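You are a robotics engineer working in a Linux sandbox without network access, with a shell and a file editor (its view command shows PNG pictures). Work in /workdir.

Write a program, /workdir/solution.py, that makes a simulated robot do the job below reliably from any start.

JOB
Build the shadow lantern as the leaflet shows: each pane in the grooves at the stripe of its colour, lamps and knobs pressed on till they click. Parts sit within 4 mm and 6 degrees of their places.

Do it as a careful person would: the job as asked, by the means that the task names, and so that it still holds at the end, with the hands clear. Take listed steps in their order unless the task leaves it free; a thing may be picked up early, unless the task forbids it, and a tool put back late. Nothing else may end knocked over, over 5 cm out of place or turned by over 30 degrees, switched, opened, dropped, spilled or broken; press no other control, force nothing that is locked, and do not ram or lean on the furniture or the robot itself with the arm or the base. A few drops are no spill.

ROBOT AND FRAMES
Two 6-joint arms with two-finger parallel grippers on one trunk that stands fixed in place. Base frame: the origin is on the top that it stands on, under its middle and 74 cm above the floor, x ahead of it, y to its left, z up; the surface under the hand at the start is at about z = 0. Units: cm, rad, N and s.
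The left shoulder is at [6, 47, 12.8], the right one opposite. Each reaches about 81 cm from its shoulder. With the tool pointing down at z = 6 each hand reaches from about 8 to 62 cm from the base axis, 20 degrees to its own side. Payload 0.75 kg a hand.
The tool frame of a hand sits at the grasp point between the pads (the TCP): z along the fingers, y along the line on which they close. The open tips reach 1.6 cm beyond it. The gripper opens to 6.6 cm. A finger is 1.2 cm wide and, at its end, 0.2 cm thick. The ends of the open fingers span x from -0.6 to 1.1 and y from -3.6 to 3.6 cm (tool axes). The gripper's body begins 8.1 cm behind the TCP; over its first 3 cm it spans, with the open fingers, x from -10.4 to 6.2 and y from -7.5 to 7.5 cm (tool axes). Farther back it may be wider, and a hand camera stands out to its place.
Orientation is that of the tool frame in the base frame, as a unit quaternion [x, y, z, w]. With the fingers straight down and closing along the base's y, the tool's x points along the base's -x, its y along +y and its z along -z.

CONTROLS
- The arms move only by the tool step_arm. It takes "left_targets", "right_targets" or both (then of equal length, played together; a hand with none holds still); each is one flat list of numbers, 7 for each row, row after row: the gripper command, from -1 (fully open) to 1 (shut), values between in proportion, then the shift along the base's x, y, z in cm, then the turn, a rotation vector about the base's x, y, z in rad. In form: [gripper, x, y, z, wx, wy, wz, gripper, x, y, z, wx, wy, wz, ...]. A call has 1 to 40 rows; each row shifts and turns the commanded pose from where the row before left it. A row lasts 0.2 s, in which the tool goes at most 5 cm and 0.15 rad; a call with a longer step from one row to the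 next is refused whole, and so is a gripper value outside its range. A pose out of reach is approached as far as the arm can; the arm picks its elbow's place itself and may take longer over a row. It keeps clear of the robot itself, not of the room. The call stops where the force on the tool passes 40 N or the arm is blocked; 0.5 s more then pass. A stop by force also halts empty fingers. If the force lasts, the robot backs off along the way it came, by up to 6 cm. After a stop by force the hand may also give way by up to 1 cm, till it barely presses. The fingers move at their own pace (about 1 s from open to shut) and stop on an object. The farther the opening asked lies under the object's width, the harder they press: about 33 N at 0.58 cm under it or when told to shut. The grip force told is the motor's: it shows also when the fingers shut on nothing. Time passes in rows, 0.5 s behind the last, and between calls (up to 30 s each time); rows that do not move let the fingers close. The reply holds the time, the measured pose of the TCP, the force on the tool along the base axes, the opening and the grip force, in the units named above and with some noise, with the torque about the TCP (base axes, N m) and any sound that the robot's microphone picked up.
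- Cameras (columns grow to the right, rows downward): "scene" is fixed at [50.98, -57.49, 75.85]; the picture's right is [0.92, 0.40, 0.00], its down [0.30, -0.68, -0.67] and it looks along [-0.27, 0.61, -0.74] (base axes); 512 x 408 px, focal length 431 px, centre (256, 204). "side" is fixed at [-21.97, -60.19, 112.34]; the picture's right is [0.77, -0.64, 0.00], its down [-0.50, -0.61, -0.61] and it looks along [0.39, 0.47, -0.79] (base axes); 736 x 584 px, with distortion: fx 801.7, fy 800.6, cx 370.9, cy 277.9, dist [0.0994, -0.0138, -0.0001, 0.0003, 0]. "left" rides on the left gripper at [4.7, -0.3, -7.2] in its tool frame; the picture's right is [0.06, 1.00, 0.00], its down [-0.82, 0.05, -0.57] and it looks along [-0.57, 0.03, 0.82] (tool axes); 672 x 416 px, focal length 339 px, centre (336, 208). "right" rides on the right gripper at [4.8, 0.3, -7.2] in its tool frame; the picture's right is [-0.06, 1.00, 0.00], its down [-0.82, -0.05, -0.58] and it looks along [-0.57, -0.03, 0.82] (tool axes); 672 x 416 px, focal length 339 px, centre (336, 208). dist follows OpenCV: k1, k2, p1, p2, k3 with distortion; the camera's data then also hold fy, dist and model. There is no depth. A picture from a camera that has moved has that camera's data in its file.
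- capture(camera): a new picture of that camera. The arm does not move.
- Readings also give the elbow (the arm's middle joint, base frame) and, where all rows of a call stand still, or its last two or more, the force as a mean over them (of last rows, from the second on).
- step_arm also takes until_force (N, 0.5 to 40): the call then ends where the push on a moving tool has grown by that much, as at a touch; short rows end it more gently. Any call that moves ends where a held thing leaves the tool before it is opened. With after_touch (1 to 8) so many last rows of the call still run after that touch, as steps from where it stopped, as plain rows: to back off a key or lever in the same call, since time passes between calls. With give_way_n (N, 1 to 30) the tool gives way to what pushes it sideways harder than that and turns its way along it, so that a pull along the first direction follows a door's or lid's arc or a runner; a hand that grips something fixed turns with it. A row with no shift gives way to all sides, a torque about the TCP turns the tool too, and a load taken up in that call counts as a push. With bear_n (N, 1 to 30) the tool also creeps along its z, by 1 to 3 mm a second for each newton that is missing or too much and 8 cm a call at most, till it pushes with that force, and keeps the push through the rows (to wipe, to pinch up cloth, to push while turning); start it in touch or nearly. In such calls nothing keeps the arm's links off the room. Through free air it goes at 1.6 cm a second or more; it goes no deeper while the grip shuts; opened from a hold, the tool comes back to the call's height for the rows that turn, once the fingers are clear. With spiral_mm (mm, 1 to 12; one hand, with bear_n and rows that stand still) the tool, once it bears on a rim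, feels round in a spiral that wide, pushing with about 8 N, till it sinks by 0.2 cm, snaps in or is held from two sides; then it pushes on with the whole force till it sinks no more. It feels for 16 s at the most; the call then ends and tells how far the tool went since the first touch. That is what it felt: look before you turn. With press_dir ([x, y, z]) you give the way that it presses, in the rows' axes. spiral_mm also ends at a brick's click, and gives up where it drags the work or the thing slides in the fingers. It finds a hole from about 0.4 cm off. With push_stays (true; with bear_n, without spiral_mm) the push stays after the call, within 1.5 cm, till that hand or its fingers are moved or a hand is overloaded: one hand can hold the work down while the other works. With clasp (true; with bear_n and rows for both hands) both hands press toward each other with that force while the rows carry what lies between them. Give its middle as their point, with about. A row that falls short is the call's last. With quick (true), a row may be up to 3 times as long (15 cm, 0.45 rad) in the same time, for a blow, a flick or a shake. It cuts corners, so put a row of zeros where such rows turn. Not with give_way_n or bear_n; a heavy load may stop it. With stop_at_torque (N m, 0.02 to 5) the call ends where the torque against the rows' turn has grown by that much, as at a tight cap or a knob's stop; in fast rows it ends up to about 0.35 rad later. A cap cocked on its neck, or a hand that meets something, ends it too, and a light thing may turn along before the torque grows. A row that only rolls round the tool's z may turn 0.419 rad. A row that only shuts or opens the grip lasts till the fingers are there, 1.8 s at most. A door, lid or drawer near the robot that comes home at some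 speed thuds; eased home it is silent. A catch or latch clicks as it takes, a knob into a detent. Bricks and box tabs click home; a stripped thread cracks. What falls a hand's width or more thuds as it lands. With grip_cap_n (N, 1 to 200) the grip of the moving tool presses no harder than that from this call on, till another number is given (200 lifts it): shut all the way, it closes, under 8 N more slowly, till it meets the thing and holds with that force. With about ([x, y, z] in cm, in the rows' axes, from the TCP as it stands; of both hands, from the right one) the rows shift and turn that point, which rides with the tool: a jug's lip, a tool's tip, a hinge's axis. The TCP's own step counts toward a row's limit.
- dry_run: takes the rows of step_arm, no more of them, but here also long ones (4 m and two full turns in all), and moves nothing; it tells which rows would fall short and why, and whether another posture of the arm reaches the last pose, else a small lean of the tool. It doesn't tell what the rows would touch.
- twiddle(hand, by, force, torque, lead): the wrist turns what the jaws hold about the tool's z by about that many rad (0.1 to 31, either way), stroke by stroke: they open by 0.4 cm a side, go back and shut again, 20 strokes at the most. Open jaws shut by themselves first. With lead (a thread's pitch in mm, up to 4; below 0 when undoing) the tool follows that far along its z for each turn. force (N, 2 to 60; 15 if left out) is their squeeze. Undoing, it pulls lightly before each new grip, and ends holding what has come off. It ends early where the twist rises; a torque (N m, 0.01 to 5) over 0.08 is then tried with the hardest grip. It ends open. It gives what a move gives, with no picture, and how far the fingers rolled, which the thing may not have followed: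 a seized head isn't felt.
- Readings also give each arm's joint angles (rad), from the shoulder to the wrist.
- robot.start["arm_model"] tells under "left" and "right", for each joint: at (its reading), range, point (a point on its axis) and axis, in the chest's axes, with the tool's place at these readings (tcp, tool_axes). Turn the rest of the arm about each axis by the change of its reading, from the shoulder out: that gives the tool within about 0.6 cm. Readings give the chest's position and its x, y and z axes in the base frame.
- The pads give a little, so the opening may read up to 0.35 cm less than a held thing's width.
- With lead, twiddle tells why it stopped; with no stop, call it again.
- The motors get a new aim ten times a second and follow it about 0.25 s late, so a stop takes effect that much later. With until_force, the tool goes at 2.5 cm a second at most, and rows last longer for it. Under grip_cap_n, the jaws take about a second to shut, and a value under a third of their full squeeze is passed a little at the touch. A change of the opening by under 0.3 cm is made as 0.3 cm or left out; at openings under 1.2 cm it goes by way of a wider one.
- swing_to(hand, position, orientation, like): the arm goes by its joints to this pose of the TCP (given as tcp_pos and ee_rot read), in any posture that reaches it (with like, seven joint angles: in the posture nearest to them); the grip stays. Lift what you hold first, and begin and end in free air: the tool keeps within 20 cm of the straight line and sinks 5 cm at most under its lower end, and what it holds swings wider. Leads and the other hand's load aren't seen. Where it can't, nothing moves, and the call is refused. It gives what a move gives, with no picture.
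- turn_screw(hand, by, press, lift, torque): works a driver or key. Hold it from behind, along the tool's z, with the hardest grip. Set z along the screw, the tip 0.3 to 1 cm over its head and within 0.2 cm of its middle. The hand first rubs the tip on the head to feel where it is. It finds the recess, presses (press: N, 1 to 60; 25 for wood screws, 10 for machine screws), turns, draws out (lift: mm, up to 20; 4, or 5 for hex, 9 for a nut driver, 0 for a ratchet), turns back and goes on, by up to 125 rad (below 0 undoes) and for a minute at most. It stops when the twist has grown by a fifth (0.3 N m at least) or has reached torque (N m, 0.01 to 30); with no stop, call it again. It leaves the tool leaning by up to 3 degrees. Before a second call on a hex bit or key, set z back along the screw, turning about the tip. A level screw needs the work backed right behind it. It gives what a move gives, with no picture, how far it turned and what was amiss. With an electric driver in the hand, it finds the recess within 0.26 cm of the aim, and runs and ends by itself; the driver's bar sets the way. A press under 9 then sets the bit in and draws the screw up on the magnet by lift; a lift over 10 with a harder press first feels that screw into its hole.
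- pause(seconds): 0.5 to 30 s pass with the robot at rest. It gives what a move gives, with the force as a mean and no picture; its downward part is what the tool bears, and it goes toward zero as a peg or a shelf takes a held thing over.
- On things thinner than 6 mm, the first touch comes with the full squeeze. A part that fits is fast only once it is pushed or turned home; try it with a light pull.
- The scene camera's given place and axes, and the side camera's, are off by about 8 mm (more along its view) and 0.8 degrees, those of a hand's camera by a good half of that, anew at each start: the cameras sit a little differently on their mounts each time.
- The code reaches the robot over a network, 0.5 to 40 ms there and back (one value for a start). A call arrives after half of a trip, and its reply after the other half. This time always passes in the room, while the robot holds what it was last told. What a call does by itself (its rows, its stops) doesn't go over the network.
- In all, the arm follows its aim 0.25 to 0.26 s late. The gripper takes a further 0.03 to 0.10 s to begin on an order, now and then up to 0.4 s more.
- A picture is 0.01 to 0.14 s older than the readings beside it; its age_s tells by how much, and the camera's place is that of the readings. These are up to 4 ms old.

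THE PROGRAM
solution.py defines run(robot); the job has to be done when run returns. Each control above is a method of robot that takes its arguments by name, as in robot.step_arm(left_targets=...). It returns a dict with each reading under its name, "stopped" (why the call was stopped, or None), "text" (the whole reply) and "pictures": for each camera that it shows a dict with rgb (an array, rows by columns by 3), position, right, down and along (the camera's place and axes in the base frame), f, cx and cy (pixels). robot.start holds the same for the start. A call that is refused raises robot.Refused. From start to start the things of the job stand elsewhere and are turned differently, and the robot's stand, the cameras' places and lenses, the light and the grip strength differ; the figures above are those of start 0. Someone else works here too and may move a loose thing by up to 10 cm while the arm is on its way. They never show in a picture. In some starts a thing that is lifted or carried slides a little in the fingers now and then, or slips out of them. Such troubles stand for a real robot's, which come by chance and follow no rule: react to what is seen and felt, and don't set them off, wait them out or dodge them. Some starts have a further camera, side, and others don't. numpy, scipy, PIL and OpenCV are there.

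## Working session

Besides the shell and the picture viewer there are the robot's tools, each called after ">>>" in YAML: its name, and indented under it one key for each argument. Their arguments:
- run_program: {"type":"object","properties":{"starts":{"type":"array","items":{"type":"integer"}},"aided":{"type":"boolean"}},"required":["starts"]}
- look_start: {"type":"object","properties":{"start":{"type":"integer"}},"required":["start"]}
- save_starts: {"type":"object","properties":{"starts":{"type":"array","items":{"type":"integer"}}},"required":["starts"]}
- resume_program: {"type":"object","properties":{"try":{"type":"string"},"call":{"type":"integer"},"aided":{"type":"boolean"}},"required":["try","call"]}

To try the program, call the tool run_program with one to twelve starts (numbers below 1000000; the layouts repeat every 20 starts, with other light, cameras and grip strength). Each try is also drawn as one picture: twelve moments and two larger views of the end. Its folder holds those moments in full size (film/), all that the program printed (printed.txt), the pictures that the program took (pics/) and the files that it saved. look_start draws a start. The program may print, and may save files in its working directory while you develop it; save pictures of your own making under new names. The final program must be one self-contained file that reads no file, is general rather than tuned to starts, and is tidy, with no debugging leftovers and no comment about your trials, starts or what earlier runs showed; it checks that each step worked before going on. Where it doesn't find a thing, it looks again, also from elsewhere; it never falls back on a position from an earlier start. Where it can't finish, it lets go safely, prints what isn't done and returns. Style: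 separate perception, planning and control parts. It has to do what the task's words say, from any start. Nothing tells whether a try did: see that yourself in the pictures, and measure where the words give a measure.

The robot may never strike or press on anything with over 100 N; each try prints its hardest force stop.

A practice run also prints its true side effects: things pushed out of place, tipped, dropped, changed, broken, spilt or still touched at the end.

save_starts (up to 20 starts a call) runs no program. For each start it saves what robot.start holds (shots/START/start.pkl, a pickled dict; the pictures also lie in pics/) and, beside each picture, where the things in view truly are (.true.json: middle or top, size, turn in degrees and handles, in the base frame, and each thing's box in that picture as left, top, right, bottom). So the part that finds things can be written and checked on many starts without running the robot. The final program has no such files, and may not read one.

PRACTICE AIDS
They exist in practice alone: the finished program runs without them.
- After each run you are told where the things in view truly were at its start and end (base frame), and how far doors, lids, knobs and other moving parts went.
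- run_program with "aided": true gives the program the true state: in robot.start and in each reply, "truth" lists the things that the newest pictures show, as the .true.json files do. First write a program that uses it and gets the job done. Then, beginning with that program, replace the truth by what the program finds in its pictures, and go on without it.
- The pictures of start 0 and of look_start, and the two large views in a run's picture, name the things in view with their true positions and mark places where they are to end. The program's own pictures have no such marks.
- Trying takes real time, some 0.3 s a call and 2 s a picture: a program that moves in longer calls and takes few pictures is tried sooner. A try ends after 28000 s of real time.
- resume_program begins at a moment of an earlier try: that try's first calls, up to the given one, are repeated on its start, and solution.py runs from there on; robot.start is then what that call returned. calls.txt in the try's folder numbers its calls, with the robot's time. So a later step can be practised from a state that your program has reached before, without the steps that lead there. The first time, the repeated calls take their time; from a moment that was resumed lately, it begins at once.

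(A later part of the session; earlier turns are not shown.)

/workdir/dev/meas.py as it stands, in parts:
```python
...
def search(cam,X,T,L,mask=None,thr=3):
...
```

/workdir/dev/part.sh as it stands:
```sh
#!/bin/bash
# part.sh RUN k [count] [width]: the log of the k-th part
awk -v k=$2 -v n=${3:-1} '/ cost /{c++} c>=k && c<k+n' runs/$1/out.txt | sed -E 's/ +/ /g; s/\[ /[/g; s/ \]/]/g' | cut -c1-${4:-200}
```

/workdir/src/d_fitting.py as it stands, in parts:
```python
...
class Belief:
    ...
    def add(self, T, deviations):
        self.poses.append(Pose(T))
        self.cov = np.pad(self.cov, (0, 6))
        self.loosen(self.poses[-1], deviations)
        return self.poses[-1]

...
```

```bash
cd /workdir && cat > dev/tt.py <<'E'
# tt.py RUN first last name [name...]: changes of the truth over calls
import sys,pickle,glob,numpy as np
st,log=pickle.load(open(glob.glob(f'/workdir/runs/{sys.argv[1]}')[0]+'/log.pkl','rb'))
a,b=int(sys.argv[2]),int(sys.argv[3]); seen=set(); first=True
for n,name,kw,r in log:
    if n>b: break
    out=[]
    for t in r.get('truth') or []:
        if any(x in t['name'] for x in sys.argv[4:]):
            k=(t['name'],tuple(t['centre']),t['yaw'],t['tilt'])
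            if k not in seen: out.append(f"{t['name'].split()[0][:3]}{t['name'].split()[-1][:4]} {t['centre']} y{t['yaw']} t{t['tilt']}")
            seen.add(k)
    if out and n>=a: print(n,name[:4],'; '.join(out))
E
python3 dev/tt.py 027_start315 400 470 pane post base | head -50; python3 - <<'E'
import pickle
st,log=pickle.load(open('/workdir/runs/027_start315/log.pkl','rb'))
print([ (t['name']) for t in log[405][3]['truth']]); print(log[405][3]['truth'][0])
E
```

```text
403 step redpane [24.0, -4.8, 20.6] y-95.0 t3
406 step redpane [24.0, -4.9, 20.6] y-95.0 t3
408 step lanpost [14.7, 0.7, 8.1] y175.0 t2; lanpost [24.5, 0.0, 8.1] y-95.0 t4; redpane [24.1, -4.6, 20.1] y-95.0 t10; yelpane [19.6, 0.3, 7.7] y176.0 t3
409 step lanbase [19.2, -4.8, 2.2] y-95.0 t2; lanpost [23.7, -9.9, 8.5] y175.0 t2; lanpost [14.8, 1.0, 8.1] y175.0 t5; lanpost [24.6, 0.3, 8.1] y-95.0 t6; lanpost [13.9, -9.0, 8.5] y-95.0 t2; redpane [24.2, -4.4, 19.5] y-94.0 t16; yelpane [19.7, 0.7, 7.8] y176.0 t6
410 step lanpost [24.6, -0.5, 8.1] y-95.0 t1; redpane [23.9, -4.1, 19.2] y-94.0 t16; yelpane [19.6, 0.0, 7.8] y176.0 t0
411 step lanpost [24.7, -0.4, 8.1] y-95.0 t3; redpane [24.3, -4.2, 19.2] y-94.0 t16; yelpane [19.6, 0.0, 7.8] y176.0 t1
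412 step lanpost [24.4, -0.4, 8.1] y-95.0 t1; redpane [24.1, -4.0, 20.0] y-94.0 t17
413 step lanpost [14.7, 0.6, 8.1] y175.0 t2; redpane [24.2, -3.8, 19.6] y-95.0 t23
414 step lanpost [24.6, 0.0, 8.1] y-95.0 t4; redpane [24.3, -3.8, 19.5] y-95.0 t24; yelpane [19.7, 0.3, 7.7] y176.0 t3
415 step lanbase [19.2, -4.9, 2.0] y-95.0 t1; lanpost [23.7, -10.1, 8.2] y175.0 t1; lanpost [14.7, 0.8, 8.1] y175.0 t3; lanpost [24.6, 0.1, 8.1] y-95.0 t5; lanpost [13.9, -9.3, 8.2] y-95.0 t1; redpane [24.3, -3.6, 19.4] y-94.0 t26; yelpane [19.7, 0.4, 7.8] y176.0 t4
416 step lanpost [23.7, -10.0, 8.3] y175.0 t1; lanpost [14.8, 0.9, 8.1] y175.0 t4; lanpost [24.6, 0.2, 8.1] y-95.0 t5; lanpost [13.9, -9.2, 8.3] y-95.0 t1; redpane [24.3, -3.6, 19.2] y-95.0 t28; yelpane [19.7, 0.5, 7.8] y176.0 t5
417 step lanpost [14.8, 0.8, 8.1] y175.0 t4; lanpost [13.9, -9.2, 8.2] y-95.0 t1; redpane [24.3, -3.7, 19.2] y-95.0 t28; yelpane [19.7, 0.5, 7.8] y176.0 t4
420 step lanbase [19.2, -4.8, 2.1] y-95.0 t1; lanpost [23.7, -10.0, 8.3] y175.0 t2; lanpost [13.9, -9.1, 8.3] y-95.0 t1; redpane [24.4, -3.6, 19.1] y-96.0 t30; yelpane [19.7, 0.6, 7.8] y176.0 t5
421 step lanbase [19.2, -4.8, 2.3] y-95.0 t3; lanpost [23.8, -9.7, 8.7] y175.0 t3; lanpost [14.8, 1.2, 8.1] y175.0 t6; lanpost [24.7, 0.5, 8.1] y-94.0 t7; lanpost [14.0, -8.9, 8.7] y-95.0 t3; redpane [24.4, -3.4, 18.7] y-95.0 t34; yelpane [19.7, 0.8, 7.8] y176.0 t7
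422 step lanbase [19.2, -4.6, 2.5] y-95.0 t6; lanpost [23.8, -9.3, 9.1] y176.0 t6; lanpost [14.8, 1.5, 8.2] y175.0 t8; lanpost [24.7, 0.9, 8.2] y-94.0 t10; lanpost [14.0, -8.5, 9.1] y-95.0 t6; redpane [24.4, -3.2, 18.0] y-95.0 t42; yelpane [19.8, 1.1, 7.9] y176.0 t9
423 step lanbase [19.2, -4.6, 2.6] y-94.0 t6; lanpost [23.8, -9.5, 9.2] y176.0 t3; lanpost [14.8, 1.7, 8.2] y176.0 t10; lanpost [24.7, 1.1, 8.1] y-94.0 t12; lanpost [14.0, -8.5, 9.2] y-94.0 t6; redpane [24.4, -3.0, 17.2] y-95.0 t50; yelpane [19.8, 1.3, 7.9] y177.0 t11
424 step lanbase [19.2, -4.8, 1.9] y-94.0 t0; lanpost [23.8, -10.1, 8.1] y176.0 t0; lanpost [14.7, 0.4, 8.1] y176.0 t0; lanpost [24.5, -0.3, 8.1] y-94.0 t1; lanpost [14.0, -9.3, 8.1] y-94.0 t0; redpane [24.3, -2.6, 21.3] y-95.0 t52; yelpane [19.7, 0.0, 7.8] y176.0 t0
425 step lanpost [24.5, -0.4, 8.1] y-94.0 t0; redpane [24.2, -2.8, 22.2] y-96.0 t54
426 step lanpost [24.5, -0.3, 8.1] y-94.0 t0; redpane [24.3, -2.6, 21.5] y-95.0 t54
427 step redpane [24.4, -2.7, 21.3] y-96.0 t54
428 step lanpost [24.5, -0.2, 8.1] y-94.0 t1; redpane [24.3, -2.7, 21.0] y-95.0 t54; yelpane [19.7, 0.1, 7.8] y177.0 t1
429 step lanpost [14.7, 0.5, 8.1] y176.0 t1; lanpost [24.4, -0.1, 8.1] y-94.0 t2; redpane [24.3, -2.8, 20.3] y-95.0 t53; yelpane [19.5, 0.2, 7.8] y177.0 t2
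430 step lanpost [14.7, 0.7, 8.1] y176.0 t2; lanpost [24.4, 0.0, 8.1] y-94.0 t4; redpane [24.4, -2.8, 19.5] y-95.0 t54; yelpane [19.5, 0.3, 7.8] y177.0 t3
431 step lanbase [19.3, -4.7, 2.3] y-94.0 t3; lanpost [23.8, -9.6, 8.7] y176.0 t3; lanpost [14.8, 1.2, 8.1] y176.0 t6; lanpost [24.6, 0.6, 8.1] y-94.0 t7; lanpost [14.0, -8.9, 8.7] y-94.0 t3; redpane [24.6, -3.0, 18.3] y-95.0 t58; yelpane [19.6, 0.8, 7.8] y177.0 t7
432 step lanbase [19.3, -4.7, 2.3] y-94.0 t4; lanpost [23.9, -9.4, 8.8] y176.0 t4; lanpost [14.8, 1.4, 8.2] y176.0 t8; lanpost [24.6, 0.9, 8.1] y-94.0 t9; lanpost [14.0, -8.8, 8.8] y-94.0 t4; redpane [24.6, -2.9, 17.8] y-94.0 t60; yelpane [19.7, 1.1, 7.8] y177.0 t8
433 step lanpost [23.9, -9.6, 8.7] y176.0 t3; lanpost [14.1, -8.9, 8.7] y-94.0 t3; redpane [24.7, -3.3, 17.8] y-95.0 t60; yelpane [19.7, 0.9, 7.8] y177.0 t7
435 capt lanpost [23.9, -9.5, 8.7] y176.0 t3; lanpost [14.8, 1.2, 8.2] y176.0 t6; lanpost [24.7, 0.6, 8.1] y-94.0 t7; lanpost [14.1, -8.8, 8.7] y-94.0 t3
436 step lanbase [19.3, -4.6, 2.6] y-94.0 t6; lanpost [23.7, -8.8, 9.3] y176.0 t9; lanpost [14.9, 1.6, 8.2] y176.0 t9; lanpost [24.8, 1.1, 8.2] y-94.0 t11; lanpost [14.1, -8.4, 9.2] y-94.0 t6; redpane [24.7, -2.9, 17.1] y-97.0 t63; yelpane [19.7, 1.3, 7.9] y177.0 t10
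437 step lanbase [19.6, -4.6, 1.9] y-91.0 t0; lanpost [24.4, -9.6, 8.1] y179.0 t0; lanpost [14.8, 0.4, 8.1] y179.0 t0; lanpost [24.6, 0.2, 8.1] y-91.0 t0; lanpost [14.6, -9.3, 8.1] y-91.0 t0; redpane [24.2, -2.7, 23.2] y-97.0 t62; yelpane [19.7, 0.3, 7.8] y179.0 t0
439 capt redpane [24.2, -2.7, 23.3] y-97.0 t62
440 step redpane [24.5, -2.6, 23.0] y-94.0 t63
441 step redpane [24.4, -2.6, 22.7] y-95.0 t63
442 step redpane [24.3, -2.7, 22.2] y-94.0 t63
443 step redpane [24.3, -2.7, 21.9] y-94.0 t63
444 step lanpost [24.6, 0.3, 8.1] y-91.0 t1; redpane [24.4, -2.6, 21.7] y-95.0 t63; yelpane [19.7, 0.4, 7.8] y179.0 t0
445 step redpane [24.4, -2.5, 21.7] y-95.0 t64
448 step lanpost [14.8, 0.5, 8.1] y179.0 t0; lanpost [24.6, 0.4, 8.1] y-91.0 t1; redpane [24.4, -2.5, 21.6] y-93.0 t65; yelpane [19.7, 0.4, 7.8] y180.0 t1
449 step redpane [24.5, -2.5, 22.8] y-93.0 t64
450 step redpane [24.4, -2.4, 22.5] y-93.0 t64
451 step redpane [24.4, -2.4, 22.3] y-93.0 t64
452 step redpane [24.4, -2.4, 21.9] y-93.0 t64
453 step redpane [24.4, -2.3, 21.6] y-93.0 t65; yelpane [19.7, 0.4, 7.8] y179.0 t1
454 step lanpost [24.7, 0.4, 8.1] y-91.0 t1; redpane [24.4, -2.3, 21.6] y-92.0 t65
458 step lanpost [24.6, 0.3, 8.1] y-91.0 t0; redpane [24.4, -2.1, 21.5] y-91.0 t65
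459 step redpane [24.5, -2.2, 23.8] y-91.0 t65
462 step redpane [24.4, -2.0, 23.0] y-91.0 t65
463 step redpane [24.5, -2.1, 22.8] y-91.0 t64
464 step redpane [24.5, -2.2, 22.2] y-92.0 t64
465 step redpane [24.5, -2.1, 21.9] y-92.0 t64
466 step lanpost [24.6, 0.3, 8.0] y-91.0 t0; redpane [24.5, -2.1, 21.5] y-92.0 t65
['lantern base', 'bamboo spindle', 'picture drum', 'vane wheel', 'lantern post', 'lantern post', 'lantern post', 'lantern post', 'red lantern pane', 'yellow lantern pane', 'red lantern pane', 'yellow lantern pane', 'lantern top frame', 'little lamp', 'little lamp', 'gold knob']
{'name': 'lantern base', 'centre': [19.2, -4.9, 1.9], 'size': [14.0, 14.0, 3.8], 'yaw': -95.0, 'tilt': 0, 'foot_top_z': [0.0, 3.8]}
```

```bash
cd /workdir && dev/part.sh 027_start300 15 3 170 | grep -v "^ sink" | sed -E 's/( jump [0-9.-]+ [0-9.-]+)+//' | head -70; python3 dev/tt.py 027_start300 505 700 knob | head -40
```

```text
knob left tilt 30 cost 3.1 [-4.91 4.91 14.22]
 spot left knob [[0.85, 52.0]] [23.955 26.04 1.626]
Setback: a straight move is beyond the left arm's reach.
!! a straight move is beyond the left arm's reach call 523
 spot right base [[1.0, 155.0], [0.92, 12.0], [0.0, 0.0], [1.0, 111.0], [0.37, 6.0], [0.6, 5.0], [0.0, 0.0], [0.9, 58.0], [0.0, 0.0], [0.0, 0.0], [0.97, 39.0], [0.91, 23.
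 spot left knob [[0.96, 28.0]] [23.97 26.073 1.624]
knob left tilt 30 cost 3.1 [-4.91 4.91 14.22]
 spot left knob [[0.86, 44.0]] [17.961 21.589 1.637]
 grasp error [0.156 0.169 -0.119 -0.007 0.005 -0.001] gap 1.4 error [0.141 0.203 -0.121 -0.009 0.005 0.]
 spot right base [[0.98, 116.0], [0.0, 0.0], [1.0, 6.0], [1.0, 61.0], [0.67, 15.0], [0.5, 4.0], [0.0, 0.0], [0.96, 26.0], [0.0, 0.0], [0.0, 0.0], [0.58, 125.0], [0.48, 11
 look left [[0.24, 29.0], [0.0, 0.0], [0.92, 13.0]] doubt 0.189 grip [-0.146 0. 0.121 0. -0.005 0.] off [-5.3 -6.3 3.7 -2.3 32.3 -45.8]
 look left [[0.27, 31.0], [0.0, 0.0], [0.0, 0.0]] doubt 0.192 grip [-0.146 0. 0.121 0. -0.005 0.] off [-1.4 -1.7 0.7 8. 12.1 -10.8]
 look right [[0.85, 26.0], [0.0, 0.0], [1.0, 70.0]] doubt 0.067 grip [-0.096 -0.002 0.264 -0. -0.003 0.] off [-1. -2. 0.7 10.1 11.1 -10.9]
 look right [[0.3, 29.0], [0.94, 47.0], [0.78, 142.0]] doubt 0.072 grip [-0.104 -0.002 0.272 -0. -0.003 0.] off [-1.2 -2. 3.1 7.8 10. -1
 look right [[0.5, 31.0], [0.29, 7.0], [0.77, 100.0]] doubt 0.072 grip [-0.104 -0.002 0.27 -0. -0.003 0.] off [-1.1 -2. 3.5 7
 == over call 556 clock 1138.7 true [([18.3, 25.9, 1.7], [0.4, 2.9], -90.0, 0)] mine [34.705 -10.25 17.017] base [([31.1, -4.4, 1.9], 171.0)] [30.728 -4.386 -0.043] drag 
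 peck 0 [0. 0.] hover [2. 0.4 1.2] hover [-2.6 -1.8 1.] hover [-0.4 0.9 0.7]
 peck 1 [-0. 0.] hover [0.9 -0.4 0.5]
 peck 2 [0. -0.4] hover [-0. 0.7 4.2] hover [-0.5 -0.3 -1.4]
 look left [[0.17, 29.0], [0.0, 0.0], [1.0, 10.0]] doubt 0.119 grip [-0.104 -0.002 0.27 -0. -0.003 0.] off [-0.9 0.3 8.3 -1.1 7.2 6.2]
 look right [[0.48, 32.0], [1.0, 7.0], [0.99, 102.0]] doubt 0.380 grip [-0.104 -0.002 0.273 -0. -0.003 0.] off [-1.2 0.1 8.3 -1. 7.1 5.6
 peck 3 [0.4 0.5] hover [-0.7 0.7 -3.6] text ['stopped in row 6 (left hand): the held thing left the tool; the commanded pose is now the measured one']
Setback: the left arm was stopped (stopped in row 6 (left hand): the held thing left the tool; the commanded pose is now the measured one).
!! the left arm was stopped (stopped in row 6 (left hand): the held thing left the tool; the commanded pose is now the measured one) call 572
 spot right base [[1.0, 153.0], [1.0, 13.0], [0.0, 0.0], [1.0, 109.0], [0.0, 4.0], [0.5, 4.0], [0.0, 0.0], [0.84, 55.0], [0.0, 0.0], [0.0, 0.0], [0.99, 47.0], [0.85, 26.0
 spot right knob [[0.0, 0.0]] [35.012 -10.42 1.225]
 spot right knob [[0.0, 0.0]] [35.012 -10.42 1.225]
 spot right knob [[0.0, 0.0]] [35.012 -10.42 1.225]
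 spot right knob [[0.0, 0.0]] [35.012 -10.42 1.225]
 knob [28.1 -16.7] 0.51 0.57 50
 knob [27.8 -16.7] 0.53 0.56 62
knob left tilt 30 cost 3.2 [-4.91 4.91 14.22]
 spot left knob [[0.92, 51.0]] [23.836 21.492 1.601]
 grasp error [0.065 -0.217 0.018 0.013 0.002 -0.] gap 1.48 error [-0.045 -0.189 -0.032 0.01 -0.004 -0.005]
 spot right base [[0.99, 115.0], [0.0, 0.0], [0.8, 5.0], [1.0, 62.0], [0.8, 16.0], [0.0, 0.0], [0.0, 0.0], [0.93, 27.0], [0.0, 0.0], [0.0, 0.0], [0.64, 123.0], [0.52, 12.
 look left [[0.2, 37.0], [0.0, 0.0], [0.96, 16.0]] doubt 0.189 grip [0.047 0. 0.029 0. 0.004 0.] off [15.6 -0.2 -1.5 14.4 -12.4 59.9]
 look left [[0.14, 32.0], [0.0, 0.0], [1.0, 10.0]] doubt 0.189 grip [0.047 0. 0.029 0. 0.004 0.] off [2.4 0.5 7.2 5.1 3.4 -2.1]
 look right [[0.96, 23.0], [0.0, 0.0], [1.0, 68.0]] doubt 0.060 grip [0.062 -0.003 0.077 -0. 0.006 0.] off [2.5 0.2 7.4 7.1 2.2 -3.6]
 look right [[0.39, 27.0], [0.83, 24.0], [0.81, 125.0]] doubt 0.070 grip [0.055 -0.003 0.09 -0. 0.006 0.] off [2.2 0.3 8.5 5.5 2.7 -0.5]
 look right [[0.36, 28.0], [0.4, 5.0], [0.79, 88.0]] doubt 0.070 grip [0.055 -0.003 0.09 -0. 0.006 0.] off [2.2 0.1 8.8 4.6 2
 == over call 623 clock 1270.0 true [([17.9, 25.4, 1.7], [0.4, 2.9], -89.0, 0)] mine [35.063 -10.038 17.546] base [([31.1, -4.4, 1.9], 171.0)] [30.753 -4.347 -0.032] drag
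 peck 0 [0. 0.] hover [0.1 0.2 0.2]
 peck 1 [-0. 0.] hover [-0.1 0.3 1.3]
 peck 2 [0. -0.4] hover [-0.7 -0.4 -1.6] hover [0.8 0.6 -1.]
 look left [[0.14, 37.0], [0.0, 0.0], [0.94, 16.0]] doubt 0.108 grip [0.059 -0.003 0.089 -0. 0.006 0.] off [0.5 -0.8 12.7 -5.9 -1.6 0.3]
 look right [[0.59, 34.0], [0.5, 4.0], [0.8, 88.0]] doubt 0.177 grip [0.016 -0.008 0.573 -0. -0.009 0.] off [1.3 -3.7 8.8 -19.6 -6.8 -0.1]
 peck 3 [0.4 0.5] hover [-1.5 0.8 -0.7] hover [0. -1.6 1.8] hover [-0.7 -1.3 -1.6] hover [-1.1 -0.8 -1.5]
 look left [[0.34, 36.0], [0.0, 0.0], [0.0, 0.0]] doubt 0.221 grip [0.016 -0.008 0.573 -0. -0.009 0.] off [-1.7 -0.7 -3.7 -10.3 2.6 -8.]
 look right [[0.3, 32.0], [0.9, 4.0], [0.76, 76.0]] doubt 0.208 grip [0.016 -0.009 0.575 -0. -0.009 0.] off [-1.9 -0.5 -3.7 -10. 2.6 -7.3]
 peck 4 [-0.8 -0.1] hover [-0.1 -0. 0.]
 look left [[0.32, 35.0], [0.0, 0.0], [0.0, 0.0]] doubt 0.244 grip [0.016 -0.009 0.575 -0. -0.009 0.] off [-1.2 -2.9 -3.8 -21.8 1.8 1.7]
 look right [[0.53, 32.0], [0.83, 4.0], [0.76, 75.0]] doubt 0.428 grip [0.019 -0.009 0.577 -0. -0.009 0.] off [-0.7 -1.5 -3.8 -21.6 1.8 4.9]
 peck 5 [0.8 -0.5] hover [0.6 -0.1 -1.]
 look left [[0.46, 29.0], [0.0, 0.0], [0.0, 0.0]] doubt 0.575 grip [0.019 -0.009 0.577 -0. -0.009 0.] off [-0.1 -3. -3.1 -21.8 -1. -3.5]
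 look right [[0.6, 41.0], [0.92, 4.0], [0.77, 78.0]] doubt 0.210 grip [-0.68 -0.026 0.428 0.003 -0.115 -0.002] off [1.2 -9.3 1.8 -122.9 -34.3 -4.9]
Setback: a straight move is beyond the left arm's reach.
!! a straight move is beyond the left arm's reach call 661
 spot right base [[1.0, 154.0], [1.0, 12.0], [0.0, 0.0], [1.0, 110.0], [0.12, 4.0], [0.8, 5.0], [0.0, 0.0], [0.89, 56.0], [0.0, 0.0], [0.0, 0.0], [0.98, 46.0], [0.88, 25.
 look left [[0.43, 31.0]] doubt 0.538 grip [-0.679 -0.026 0.427 0.003 -0.115 -0.002] off [-145. 289. 89.9 -100.2 -42.7 88.6]
 spot right base [[0.99, 115.0], [0.75, 4.0], [1.0, 5.0], [1.0, 61.0], [0.69, 16.0], [0.0, 0.0], [0.0, 0.0], [0.92, 26.0], [0.0, 0.0], [0.0, 0.0], [0.59, 121.0], [0.53, 1
Setback: a pose is beyond the left arm's reach.
!! a pose is beyond the left arm's reach call 671
 spot right base [[1.0, 153.0], [1.0, 13.0], [0.0, 0.0], [1.0, 109.0], [0.27, 4.0], [0.75, 4.0], [0.0, 0.0], [0.81, 60.0], [0.0, 0.0], [0.0, 0.0], [0.98, 46.0], [0.84, 25
 look left [[0.54, 31.0]] doubt 0.621 grip [-0.681 -0.027 0.426 0.003 -0.115 -0.002] off [-144.2 290.6 75.6 -68.4 -27.7 85.4]
 spot right base [[0.99, 116.0], [0.0, 0.0], [1.0, 6.0], [1.0, 61.0], [0.87, 15.0], [0.0, 0.0], [0.0, 0.0], [0.93, 28.0], [0.0, 0.0], [0.0, 0.0], [0.6, 122.0], [0.59, 10.
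Setback: a pose is beyond the left arm's reach.
!! a pose is beyond the left arm's reach call 681
 spot right base [[1.0, 154.0], [1.0, 13.0], [0.0, 0.0], [1.0, 109.0], [0.0, 4.0], [0.6, 5.0], [0.0, 0.0], [0.9, 58.0], [0.0, 0.0], [0.0, 0.0], [1.0, 45.0], [0.83, 23.0],
 look left [[0.61, 33.0]] doubt 0.283 grip [-0.607 -0.014 1.566 0.004 -0.109 -0.002] off [-142.3 284. 66.6 -74.7 -26.4 85.8]
 spot right base [[1.0, 114.0], [0.0, 0.0], [1.0, 6.0], [1.0, 62.0], [0.75, 16.0], [0.0, 0.0], [0.0, 0.0], [0.85, 27.0], [0.0, 0.0], [0.0, 0.0], [0.61, 125.0], [0.73, 12.
544 step golknob [18.3, 25.9, 1.7] y-90.0 t0
611 step golknob [17.9, 25.4, 1.7] y-89.0 t0
```

View /workdir/runs/027_start300/film.png

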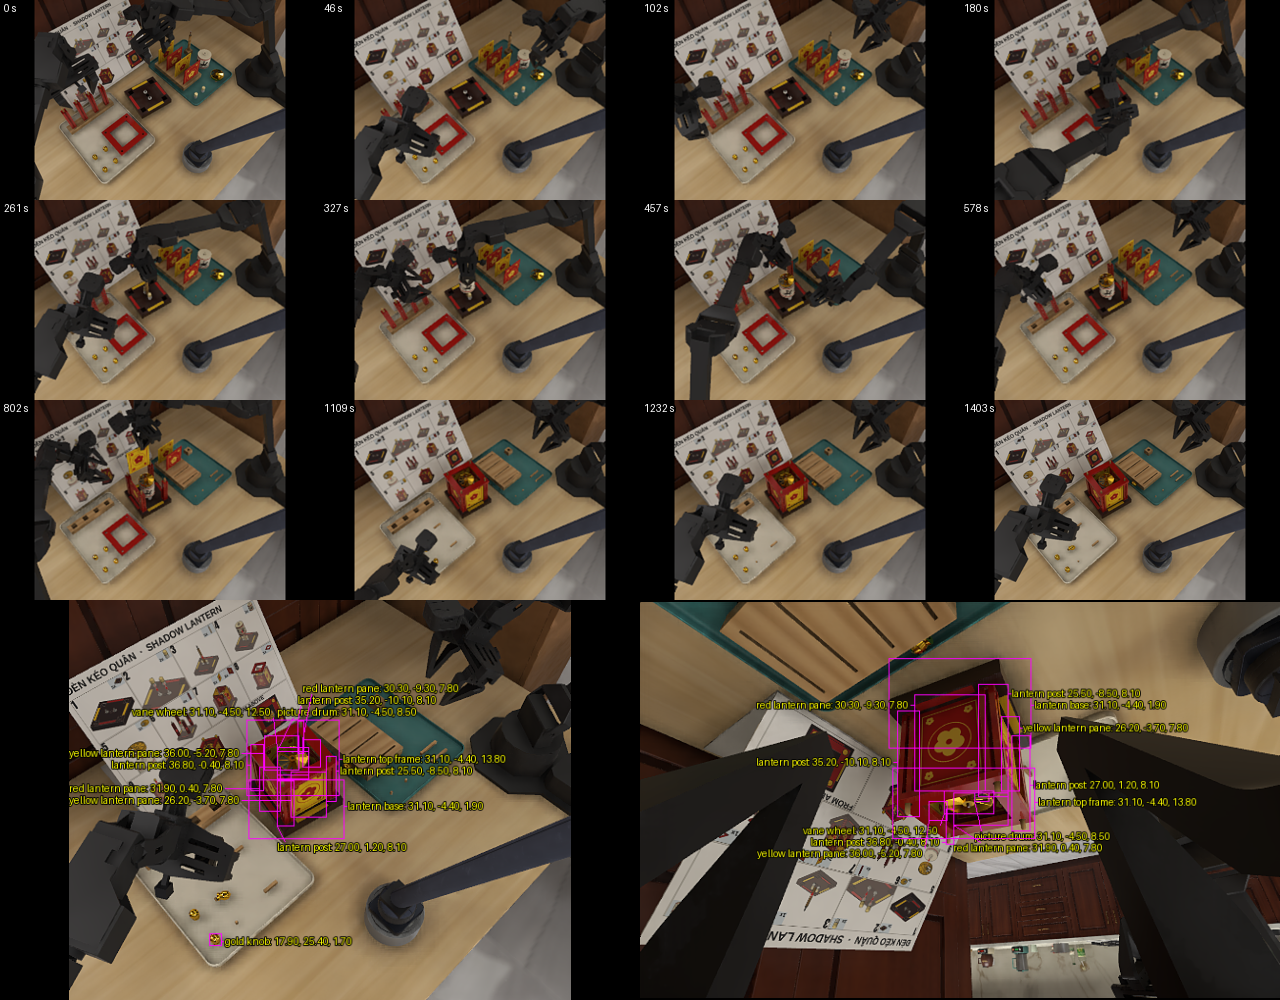

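```bash
cd /workdir && cat > dev/part.sh <<'E'
#!/bin/bash
# part.sh RUN k [count] [width]: the log of the k-th part
awk -v k=$2 -v n=${3:-1} '/ cost /{c++} c>=k && c<k+n' runs/$1/out.txt | sed -E 's/ +/ /g; s/\[ /[/g; s/ \]/]/g; s/( jump [0-9.-]+ [0-9.-]+)+//; s/\.0\]/]/g; s/\], \[/|/g' | cut -c1-${4:-200}
E
dev/part.sh 027_start303 1 1 150 | grep -v "^ sink" | head -60; python3 dev/tt.py 027_start303 30 200 lamp base | head -12; dev/part.sh 027_start303 5 1 170 | tail -n 14
```

```text
lamp right tilt 10 cost 0.7 [1.76 0. 2.87]
 spot right lamp [[0.92, 52]] [22.479 -19.245 1.795]
 grasp error [0.178 -0.051 -0.016 0.002 0.002 -0.007] gap 1.22 error [0.179 -0.067 -0.026 0.002 0.005 -0.006]
 spot left base [[0.98, 337]] [35.837 -0.029 1.902]
 look right [[0.38, 26|0.95, 333]] doubt 0.185 grip [-0.184 0. 0.027 0. -0.005 0.] off [4.8 -1.1 12. -7.8 3.5 -6.2]
 look right [[0.37, 26|0.94, 336]] doubt 0.184 grip [-0.184 0. 0.027 0. -0.005 0.] off [-0.1 -1.5 2.7 -10.6 7.6 0.2]
 look left [[0.33, 21|0.83, 526]] doubt 0.188 grip [-0.184 0. 0.027 0. -0.005 0.] off [-1.1 -0.4 3.7 -9. 7.8 0.1]
 look left [[0.35, 23|0.82, 454]] doubt 0.188 grip [-0.184 0. 0.027 0. -0.005 0.] off [-1.1 -0.4 4. -8.6 7.5 0.1]
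 look left [[0.38, 24|0.83, 481]] doubt 0.188 grip [-0.184 0. 0.027 0. -0.005 0.] off [-1. -0.6 4.5 -8. 7. -0.1]
Setback: the lamp is not seen over its seat.
!! the lamp is not seen over its seat call 49
 spot left base [[0.96, 570]] [35.776 0. 1.905]
 look right [[0.36, 30]] doubt 0.406 grip [-0.184 0. 0.027 0. -0.005 0.] off [-140. -210.2 203. 294.2 -176.1 -42.8]
 spot left base [[0.97, 339]] [35.883 -0.056 1.877]
 look right [[0.52, 25|0.96, 342]] doubt 0.400 grip [-0.184 0. 0.027 0. -0.005 0.] off [-1.2 -4.6 9.6 -21.1 9.3 8.7]
 look right [[0.28, 35|0.95, 335]] doubt 0.400 grip [-0.184 0. 0.027 0. -0.005 0.] off [0.2 -0.9 11.4 4.6 -1.9 -4.]
 look left [[0.46, 25|0.84, 517]] doubt 0.402 grip [-0.184 0. 0.027 0. -0.005 0.] off [-0.8 0.6 12.3 4.2 -2.5 -2.8]
 look left [[0.44, 25|0.85, 446]] doubt 0.402 grip [-0.184 0. 0.027 0. -0.005 0.] off [-0.8 0.6 12.5 4.7 -2.8 -2.4]
 look left [[0.47, 27|0.86, 432]] doubt 0.402 grip [-0.184 0. 0.027 0. -0.005 0.] off [-0.8 0.6 12.7 5.1 -3. -2.4]
Setback: the lamp is not seen over its seat.
!! the lamp is not seen over its seat call 69
 spot left base [[0.95, 568]] [35.794 0.005 1.89]
 look right [[0.31, 33]] doubt 0.539 grip [-0.184 0. 0.027 0. -0.005 0.] off [-139.7 -209.5 202. 289. -175.5 -42.2]
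 spot left base [[0.97, 337]] [35.894 -0.048 1.863]
 look right [[0.38, 25|0.96, 344]] doubt 0.535 grip [-0.184 0. 0.027 0. -0.005 0.] off [-1.6 -4.3 9.6 -19.9 8.9 6.2]
 look right [[0.32, 31|0.95, 336]] doubt 0.535 grip [-0.184 0. 0.027 0. -0.005 0.] off [0.7 0.9 11.3 5.3 -2. -1.9]
 look left [[0.48, 25|0.84, 510]] doubt 0.536 grip [-0.184 0. 0.027 0. -0.005 0.] off [-0.1 1.7 11.6 4.9 -1.6 -1.3]
 look left [[0.43, 28|0.85, 433]] doubt 0.536 grip [-0.184 0. 0.027 0. -0.005 0.] off [-0.1 1.7 11.6 5. -1.6 -1.3]
 look left [[0.39, 28|0.85, 433]] doubt 0.536 grip [-0.184 0. 0.027 0. -0.005 0.] off [-0.1 1.7 11.6 5.1 -1.6 -1.2]
Setback: the lamp is not seen over its seat.
!! the lamp is not seen over its seat call 88
 spot left base [[0.95, 567]] [35.805 0.026 1.903]
 look right [[0.25, 37]] doubt 0.646 grip [-0.184 0. 0.027 0. -0.005 0.] off [-140. -209.5 202.2 288.1 -175.6 -33.9]
 spot left base [[0.97, 338]] [35.866 -0.035 1.877]
 look right [[0.38, 24|0.96, 342]] doubt 0.643 grip [-0.184 0. 0.027 0. -0.005 0.] off [-0.8 -5. 9.5 -16.2 10.6 -1.]
 look right [[0.47, 23|0.95, 335]] doubt 0.643 grip [-0.184 0. 0.027 0. -0.005 0.] off [1.9 -1. 10.5 1.6 -1.4 -4.5]
 look left [[0.48, 25|0.86, 483]] doubt 0.644 grip [-0.184 0. 0.027 0. -0.005 0.] off [0.8 0.2 11.3 2. -0.9 -3.8]
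 look left [[0.48, 25|0.86, 442]] doubt 0.643 grip [-0.184 0. 0.027 0. -0.005 0.] off [0.9 0.3 11.6 2.3 -1.2 -3.8]
 look left [[0.52, 25|0.87, 442]] doubt 0.643 grip [-0.184 0. 0.027 0. -0.005 0.] off [0.7 0.5 11.7 2.3 -1.6 -3.4]
Setback: the lamp is not seen over its seat.
!! the lamp is not seen over its seat call 108
 spot left base [[0.95, 568]] [35.811 -0.018 1.883]
 look right [[0.48, 30]] doubt 0.737 grip [-0.184 0. 0.027 0. -0.005 0.] off [-139.7 -208.7 203. 287.6 -176.8 -34.6]
 spot left base [[0.98, 338]] [35.887 -0.021 1.855]
 look right [[0.59, 27|0.95, 342]] doubt 0.114 grip [-0.378 0.104 0.322 -0.002 0.067 0.] off [-1.6 -2.7 8.3 -77.1 48. -2.7]
 look right [[0.61, 32|0.95, 340]] doubt 0.077 grip [-0.338 0.128 0.266 -0.012 0.051 0.002] off [-0.5 -0.5 7.9 16.3 2.1 3.1]
 look left [[0.32, 25|0.84, 496]] doubt 0.084 grip [-0.338 0.128 0.266 -0.012 0.051 0.002] off [-1.9 0.6 8.7 16.7 2.9 2.3]
 look left [[0.46, 24|0.79, 454]] doubt 0.356 grip [-0.338 0.128 0.266 -0.012 0.051 0.002] off [-1.8 0.5 8.9 15.1 4. 2.4]
 look left [[0.26, 27|0.86, 453]] doubt 0.356 grip [-0.338 0.128 0.266 -0.012 0.051 0.002] off [-1.7 0.6 9. 16.3 3.3 2.3]
 == over call 128 clock 301.9 true [([37.5, -1.0, 6.2|4.8, 7.7], -51.0, 5)] mine [37.418 0.014 5.958] base [([36.1, -0.7, 1.9], 0.0)] [35.835 -0.003 -
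 peck 0 [0. 0.] hover [-1.3 -0.3 -0.3] hover [-0.8 -1.7 -2.3] hover [-0.5 -1. -2.4] hover [-0.4 -0.2 -2.8]
 peck 1 [-0. 0.] hover [-0.2 0.1 0.4]
 peck 2 [0. -0.4] hover [-0.2 -0.1 1.1]
 look right [[0.73, 36|0.95, 334]] doubt 0.086 grip [-0.355 0.164 0.31 -0.03 0.053 0.006] off [1.8 1.8 12.2 16.2 12.1 -2.3]
 look left [[0.33, 28|0.86, 480]] doubt 0.086 grip [-0.355 0.164 0.31 -0.03 0.053 0.006] off [1.8 1.8 12.2 16.3 12. -2.6]
 peck 3 [0.4 0.5] hover [-0.9 0. -0.7]
 peck 4 [-0.8 -0.1] hover [0. -1.1 -0.4] hover [0.2 0. 0.1]
 peck 5 [0.8 -0.5] hover [-0.4 0. -0.6]
 look right [[0.72, 36|0.94, 335]] doubt 0.069 grip [-0.341 0.167 0.285 -0.034 0.047 0.007] off [2.3 -0.2 10.9 11. -2.5 1.4]
 look left [[0.35, 27|0.87, 477]] doubt 0.069 grip [-0.341 0.167 0.285 -0.034 0.047 0.007] off [2.3 -0.2 10.9 11.1 -2.6 1.3]
37 step litlamp [22.8, -19.9, 1.8] y-90.0 t0
38 step litlamp [22.9, -15.4, 1.8] y-91.0 t0; litlamp [22.9, -19.7, 4.0] y-90.0 t0
40 step litlamp [38.1, -0.7, 6.4] y-51.0 t0
42 step litlamp [37.6, -0.7, 5.4] y-51.0 t1
44 step litlamp [37.6, -0.8, 5.5] y-51.0 t0
48 step litlamp [37.6, -0.8, 5.6] y-51.0 t0
51 step litlamp [37.6, -0.7, 6.7] y-51.0 t0
53 step litlamp [23.4, -22.1, 25.2] y-52.0 t20
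60 step litlamp [37.5, -1.0, 6.1] y-51.0 t1
62 step litlamp [37.6, -0.7, 6.3] y-51.0 t1
64 step litlamp [37.6, -0.7, 6.4] y-51.0 t1
71 step litlamp [37.5, -0.8, 6.6] y-51.0 t1
 look right [[0.84, 105]] doubt 0.101 grip [0.412 0.141 0.888 0.006 0.045 -0.001] off [-122.1 -205.3 89.8 240.2 -149.1 -46.3]
 spot left base [[0.98, 270|0.71, 7|0.95, 130|0.0, 0|0.88, 8]] [35.828 -0.049 1.871]
 look right [[0.87, 105|1.0, 143|0.0, 0]] doubt 0.055 grip [0.414 0.152 0.91 0.009 0.045 -0.002] off [1.8 0.3 13.5 -18.9 -0.9 -6.3]
 look right [[0.86, 105|1.0, 150|0.0, 0]] doubt 0.049 grip [0.414 0.152 0.915 0.011 0.045 -0.002] off [0.1 -1.1 6.5 -2.1 -2.2 1.3]
 look left [[0.69, 65|0.96, 68|0.61, 7]] doubt 0.051 grip [0.414 0.152 0.913 0.011 0.045 -0.002] off [-0.8 0.5 8.1 -1.6 -2.1 1.7]
 == over call 311 clock 621.9 true [([36.0, -0.8, 14.7|14.1, 15.4], -74.0, 2)] mine [35.723 -0.018 14.682] base [([36.0, -0.8, 1.9], 0.0)] [35.797 -0.025 -0.119] drag [2.
 peck 0 [0. 0.] hover [-0.2 0.5 -1.5]
 sink 0.22 [-0.2 0.2 -3. -0.2 -0.8 1.6] F [2.6 3.8 0.9]
 sink 0.60 [0. 0.7 -6.5 1.4 -1.6 1.1] F [2.5 3.4 1.8]
 sink 1.03 [0. 0.7 -10. 2.1 -2.1 0.8] F [1.2 3.8 1.2]
 sink 1.60 [0.4 0.9 -13.8 4.5 -3.7 0.] F [3.1 3.6 2.6]
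 sink 1.65 [0.5 1.7 -14.5 7.6 -3.7 -0.1] F [-2. -2.9 4.1]
 confirm 0.88 183 [0.041 -0.022 -0.07 -0.002 0.004 0.]
 == done call 323 clock 636.8 true [([36.0, -0.8, 12.5|12.0, 13], -74.0, 0)] mine [35.851 -0.023 12.402] base [([36.0, -0.8, 1.9], 0.0)] [35.807 -0.018 -0.118] drag [2. 1
```

```bash
cd /workdir && dev/part.sh 027_start303 5 1 170 | head -n 16;  python3 dev/tt.py 027_start303 270 312 wheel | head -20; grep -h -A2 " cost " runs/027_start3*/out.txt | grep "grasp error" | wc -l; grep -h "cost " runs/027_start3*/out.txt | awk '{print $1,$2,$(NF>9?4:4)}' | head -0; for s in 300 303 306 309 312 315; do grep -h "cost " runs/027_start$s/out.txt | sed -E 's/^(...)[a-z ]* (left|right) tilt ([0-9]+) cost ([0-9.]+).*/\1:\2:\3:\4/; s/left/L/; s/right/R/' | tr '\n' ' '; echo; done
```

```text
vane wheel right tilt 10 cost 1.7 [0. 0. 12.08]
 spot right vane wheel [[0.9, 114]] [23.241 -29.047 1.675]
 grasp error [-0.049 0.053 -0.142 -0.002 -0.004 -0.002] gap 5.8 error [-0.078 0.103 -0.147 -0.002 -0.006 -0.027]
 text ['stopped in row 4 (right hand): the held thing left the tool; the commanded pose is now the measured one']
Setback: the right arm was stopped (stopped in row 4 (right hand): the held thing left the tool; the commanded pose is now the measured one).
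!! the right arm was stopped (stopped in row 4 (right hand): the held thing left the tool; the commanded pose is now the measured one) call 296
 spot left base [[0.99, 437|0.79, 14|0.94, 229|0.0, 0|0.0, 0]] [35.811 0.01 1.865]
 look right [[0.84, 105]] doubt 0.101 grip [0.412 0.141 0.888 0.006 0.045 -0.001] off [-122.1 -205.3 89.8 240.2 -149.1 -46.3]
 spot left base [[0.98, 270|0.71, 7|0.95, 130|0.0, 0|0.88, 8]] [35.828 -0.049 1.871]
 look right [[0.87, 105|1.0, 143|0.0, 0]] doubt 0.055 grip [0.414 0.152 0.91 0.009 0.045 -0.002] off [1.8 0.3 13.5 -18.9 -0.9 -6.3]
 look right [[0.86, 105|1.0, 150|0.0, 0]] doubt 0.049 grip [0.414 0.152 0.915 0.011 0.045 -0.002] off [0.1 -1.1 6.5 -2.1 -2.2 1.3]
 look left [[0.69, 65|0.96, 68|0.61, 7]] doubt 0.051 grip [0.414 0.152 0.913 0.011 0.045 -0.002] off [-0.8 0.5 8.1 -1.6 -2.1 1.7]
 == over call 311 clock 621.9 true [([36.0, -0.8, 14.7|14.1, 15.4], -74.0, 2)] mine [35.723 -0.018 14.682] base [([36.0, -0.8, 1.9], 0.0)] [35.797 -0.025 -0.119] drag [2.
 peck 0 [0. 0.] hover [-0.2 0.5 -1.5]
 sink 0.22 [-0.2 0.2 -3. -0.2 -0.8 1.6] F [2.6 3.8 0.9]
 sink 0.60 [0. 0.7 -6.5 1.4 -1.6 1.1] F [2.5 3.4 1.8]
294 step vanwhee [23.7, -29.6, 1.7] y-91.0 t0
295 step vanwhee [23.6, -29.6, 1.7] y-92.0 t0
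296 step vanwhee [23.4, -29.6, 2.5] y-92.0 t0
297 step vanwhee [23.6, -29.2, 2.3] y-92.0 t1
298 step vanwhee [23.8, -28.9, 2.4] y-92.0 t2
299 step vanwhee [23.8, -21.4, 22.8] y-75.0 t18
301 step vanwhee [23.8, -21.3, 22.8] y-75.0 t18
306 step vanwhee [36.1, -0.7, 15.3] y-74.0 t1
308 step vanwhee [36.0, -0.9, 14.6] y-74.0 t2
310 step vanwhee [36.0, -0.8, 14.7] y-74.0 t2
312 step vanwhee [36.1, -0.8, 14.1] y-74.0 t2
105
lam:R:10:0.6 lam:R:10:0.7 spi:R:0:0.0 dru:R:5:0.0 van:R:0:1.5 pos:L:35:1.4 pos:L:20:0.5 pos:L:20:0.3 pos:L:5:0.1 red:R:35:2.5 yel:R:10:0.7 yel:R:5:1.0 red:R:10:0.9 top:L:10:2.1 kno:L:30:3.1 kno:L:30:3.1 kno:L:30:3.2 
lam:R:10:0.7 lam:R:10:0.7 spi:R:15:0.1 dru:R:20:0.2 van:R:10:1.7 pos:L:35:1.1 pos:L:20:0.4 pos:L:15:0.3 pos:L:0:0.0 red:L:45:5.2 yel:R:30:1.8 yel:R:15:1.0 red:R:15:0.8 top:L:5:1.8 kno:L:30:2.9 kno:L:20:2.1 kno:L:10:1.8 kno:L:0:1.3 
lam:R:10:0.6 lam:R:10:0.7 spi:R:0:0.0 dru:R:0:0.0 van:R:0:1.3 pos:L:35:1.2 pos:L:25:0.6 pos:L:15:0.2 pos:L:5:0.1 red:R:20:1.2 yel:R:15:0.9 yel:R:15:0.8 red:R:15:0.9 top:L:5:2.3 kno:L:35:3.2 kno:L:25:2.5 kno:L:10:1.9 kno:L:5:1.5 
lam:R:10:0.6 lam:R:10:0.7 spi:R:0:0.0 dru:R:0:0.0 van:R:0:1.3 pos:L:30:0.8 pos:L:20:0.3 pos:L:10:0.1 pos:L:10:0.1 red:R:20:1.6 yel:R:10:0.8 yel:R:0:0.7 red:R:10:0.8 top:L:10:2.0 kno:L:25:2.6 kno:L:15:2.0 kno:L:5:1.7 kno:L:0:1.3 
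lam:R:10:0.6 lam:R:10:0.6 spi:R:0:0.0 dru:R:0:0.0 van:R:0:1.4 pos:L:35:1.2 pos:L:20:0.4 pos:L:15:0.2 pos:L:0:0.0 yel:R:40:2.9 red:R:10:0.8 red:R:5:0.8 yel:R:10:0.8 top:L:10:2.0 kno:L:25:2.9 kno:L:15:2.1 kno:L:10:1.9 kno:L:0:1.4 
lam:R:10:0.6 lam:R:10:0.7 spi:R:0:0.0 dru:R:0:0.0 van:R:0:1.3 pos:L:25:0.5 pos:L:15:0.2 pos:L:5:0.1 pos:L:0:0.0 yel:R:15:1.1 red:R:15:0.8 red:R:15:0.8 yel:R:10:0.9 top:L:5:2.1 kno:L:25:2.3 kno:L:20:2.2 kno:L:0:1.3 kno:L:0:1.4 
```

```bash
cd /workdir && for s in 300 303 306 309 312 315; do grep -h "fingers \[" runs/027_start$s/out.txt | sed -E 's/ +/ /g; s/fingers //' | tr '\n' ' '; echo; done; python3 - <<'E'
import re,glob,numpy as np
np.set_printoptions(linewidth=200,suppress=True,precision=2)
for d in sorted(glob.glob('/workdir/runs/027*')):
    cur=None; res=[]
    for l in open(d+'/out.txt'):
        if ' cost ' in l: cur=[l.split()[0][:3]+('L' if ' left ' in l else 'R'),None]; res.append(cur)
        m=re.search(r'grip \[([^\]]*)\]',l)
        if m and cur: cur[1]=np.array(m.group(1).split(),float)
    print(d[-3:],' '.join(f'{a}:{10*g[1]:.1f}' for a,g in res if g is not None))
E
```

```text
right [ 0.98 96. ] right [ 0.96 96. ] right [ 0.91 96. ] left [ 0.55 96. ] left [ 0.46 96. ] left [ 0.38 96. ] 
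right [ 0.77 94. ] right [ 0.71 94. ] right [ 0.72 94. ] left [ 0.97 96. ] left [ 0.93 96. ] left [ 0.96 96. ] 
right [ 0.99 96. ] right [ 0.97 96. ] right [ 0.89 96. ] left [ 1. 96.] left [ 0.94 96. ] left [ 0.96 96. ] 
right [ 0.99 96. ] right [ 0.91 96. ] right [ 0.94 96. ] left [ 0.99 94. ] left [ 0.9 94. ] left [ 0.99 94. ] 
right [ 0.65 96. ] right [ 0.62 96. ] right [ 0.53 96. ] left [ 0.99 94. ] left [ 0.95 94. ] left [ 0.94 94. ] 
right [ 1. 94.] right [ 0.92 94. ] right [ 0.96 94. ] left [ 1. 94.] left [ 0.91 94. ] left [ 1. 94.] 
300 lamR:0.1 lamR:0.0 spiR:-0.2 druR:-0.1 vanR:-0.1 posL:-0.8 posL:-1.8 posL:-0.8 posL:-1.2 redR:-0.1 yelR:0.6 yelR:-0.1 redR:-0.0 topL:-1.9 knoL:-0.0 knoL:-0.1
303 lamR:1.7 lamR:0.0 spiR:1.5 druR:2.2 vanR:1.5 posL:0.2 posL:0.1 posL:0.0 posL:0.0 redL:-0.1 yelR:1.2 yelR:1.4 redR:1.9 topL:0.4 knoL:0.1 knoL:-0.1 knoL:0.0 knoL:-0.1
306 lamR:-0.3 lamR:-0.1 spiR:-0.1 druR:-0.4 vanR:-0.1 posL:-0.1 posL:0.1 posL:0.1 posL:0.0 redR:-0.2 yelR:-0.7 yelR:-0.6 redR:-0.1 topL:-0.4 knoL:0.1 knoL:0.0 knoL:-0.0 knoL:0.3
309 lamR:-0.2 lamR:-0.1 spiR:0.1 druR:-0.1 vanR:-0.0 posL:0.1 posL:0.0 posL:0.1 posL:0.1 redR:-0.1 yelR:-0.1 yelR:-0.2 redR:-0.2 topL:0.4 knoL:0.1 knoL:0.1 knoL:0.0 knoL:0.1
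312 lamR:-1.3 lamR:-0.4 spiR:-1.0 druR:-1.5 vanR:-1.3 posL:0.0 posL:0.1 posL:0.0 posL:0.1 yelR:-0.9 redR:-1.2 redR:-1.1 yelR:-1.1 topL:0.4 knoL:0.1 knoL:-0.0 knoL:-0.0 knoL:0.2
315 lamR:-0.1 lamR:0.0 spiR:-0.1 druR:0.1 vanR:0.2 posL:0.1 posL:0.1 posL:0.1 posL:0.1 yelR:-0.0 redR:0.3 redR:0.1 yelR:-0.0 topL:0.4 knoL:0.0 knoL:0.1 knoL:0.1 knoL:0.0
```

>>> save_starts:
  starts: [300,303,312,306,309,315,301,302,304,305,307,308,310,311,313,314,316,317,318,319]

```text
shots/300: start.pkl, pics/000_scene.true.json, pics/000_right.true.json, pics/000_left.true.json, pics/000_side.true.json
shots/303: start.pkl, pics/000_scene.true.json, pics/000_right.true.json, pics/000_left.true.json, pics/000_side.true.json
shots/312: start.pkl, pics/000_scene.true.json, pics/000_right.true.json, pics/000_left.true.json, pics/000_side.true.json
shots/306: start.pkl, pics/000_scene.true.json, pics/000_right.true.json, pics/000_left.true.json, pics/000_side.true.json
shots/309: start.pkl, pics/000_scene.true.json, pics/000_right.true.json, pics/000_left.true.json, pics/000_side.true.json
shots/315: start.pkl, pics/000_scene.true.json, pics/000_right.true.json, pics/000_left.true.json, pics/000_side.true.json
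shots/301: start.pkl, pics/000_scene.true.json, pics/000_right.true.json, pics/000_left.true.json, pics/000_side.true.json
shots/302: start.pkl, pics/000_scene.true.json, pics/000_right.true.json, pics/000_left.true.json, pics/000_side.true.json
shots/304: start.pkl, pics/000_scene.true.json, pics/000_right.true.json, pics/000_left.true.json, pics/000_side.true.json
shots/305: start.pkl, pics/000_scene.true.json, pics/000_right.true.json, pics/000_left.true.json, pics/000_side.true.json
shots/307: start.pkl, pics/000_scene.true.json, pics/000_right.true.json, pics/000_left.true.json, pics/000_side.true.json
shots/308: start.pkl, pics/000_scene.true.json, pics/000_right.true.json, pics/000_left.true.json, pics/000_side.true.json
shots/310: start.pkl, pics/000_scene.true.json, pics/000_right.true.json, pics/000_left.true.json, pics/000_side.true.json
shots/311: start.pkl, pics/000_scene.true.json, pics/000_right.true.json, pics/000_left.true.json, pics/000_side.true.json
shots/313: start.pkl, pics/000_scene.true.json, pics/000_right.true.json, pics/000_left.true.json, pics/000_side.true.json
shots/314: start.pkl, pics/000_scene.true.json, pics/000_right.true.json, pics/000_left.true.json, pics/000_side.true.json
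shots/316: start.pkl, pics/000_scene.true.json, pics/000_right.true.json, pics/000_left.true.json, pics/000_side.true.json
shots/317: start.pkl, pics/000_scene.true.json, pics/000_right.true.json, pics/000_left.true.json, pics/000_side.true.json
shots/318: start.pkl, pics/000_scene.true.json, pics/000_right.true.json, pics/000_left.true.json, pics/000_side.true.json
shots/319: start.pkl, pics/000_scene.true.json, pics/000_right.true.json, pics/000_left.true.json, pics/000_side.true.json
```

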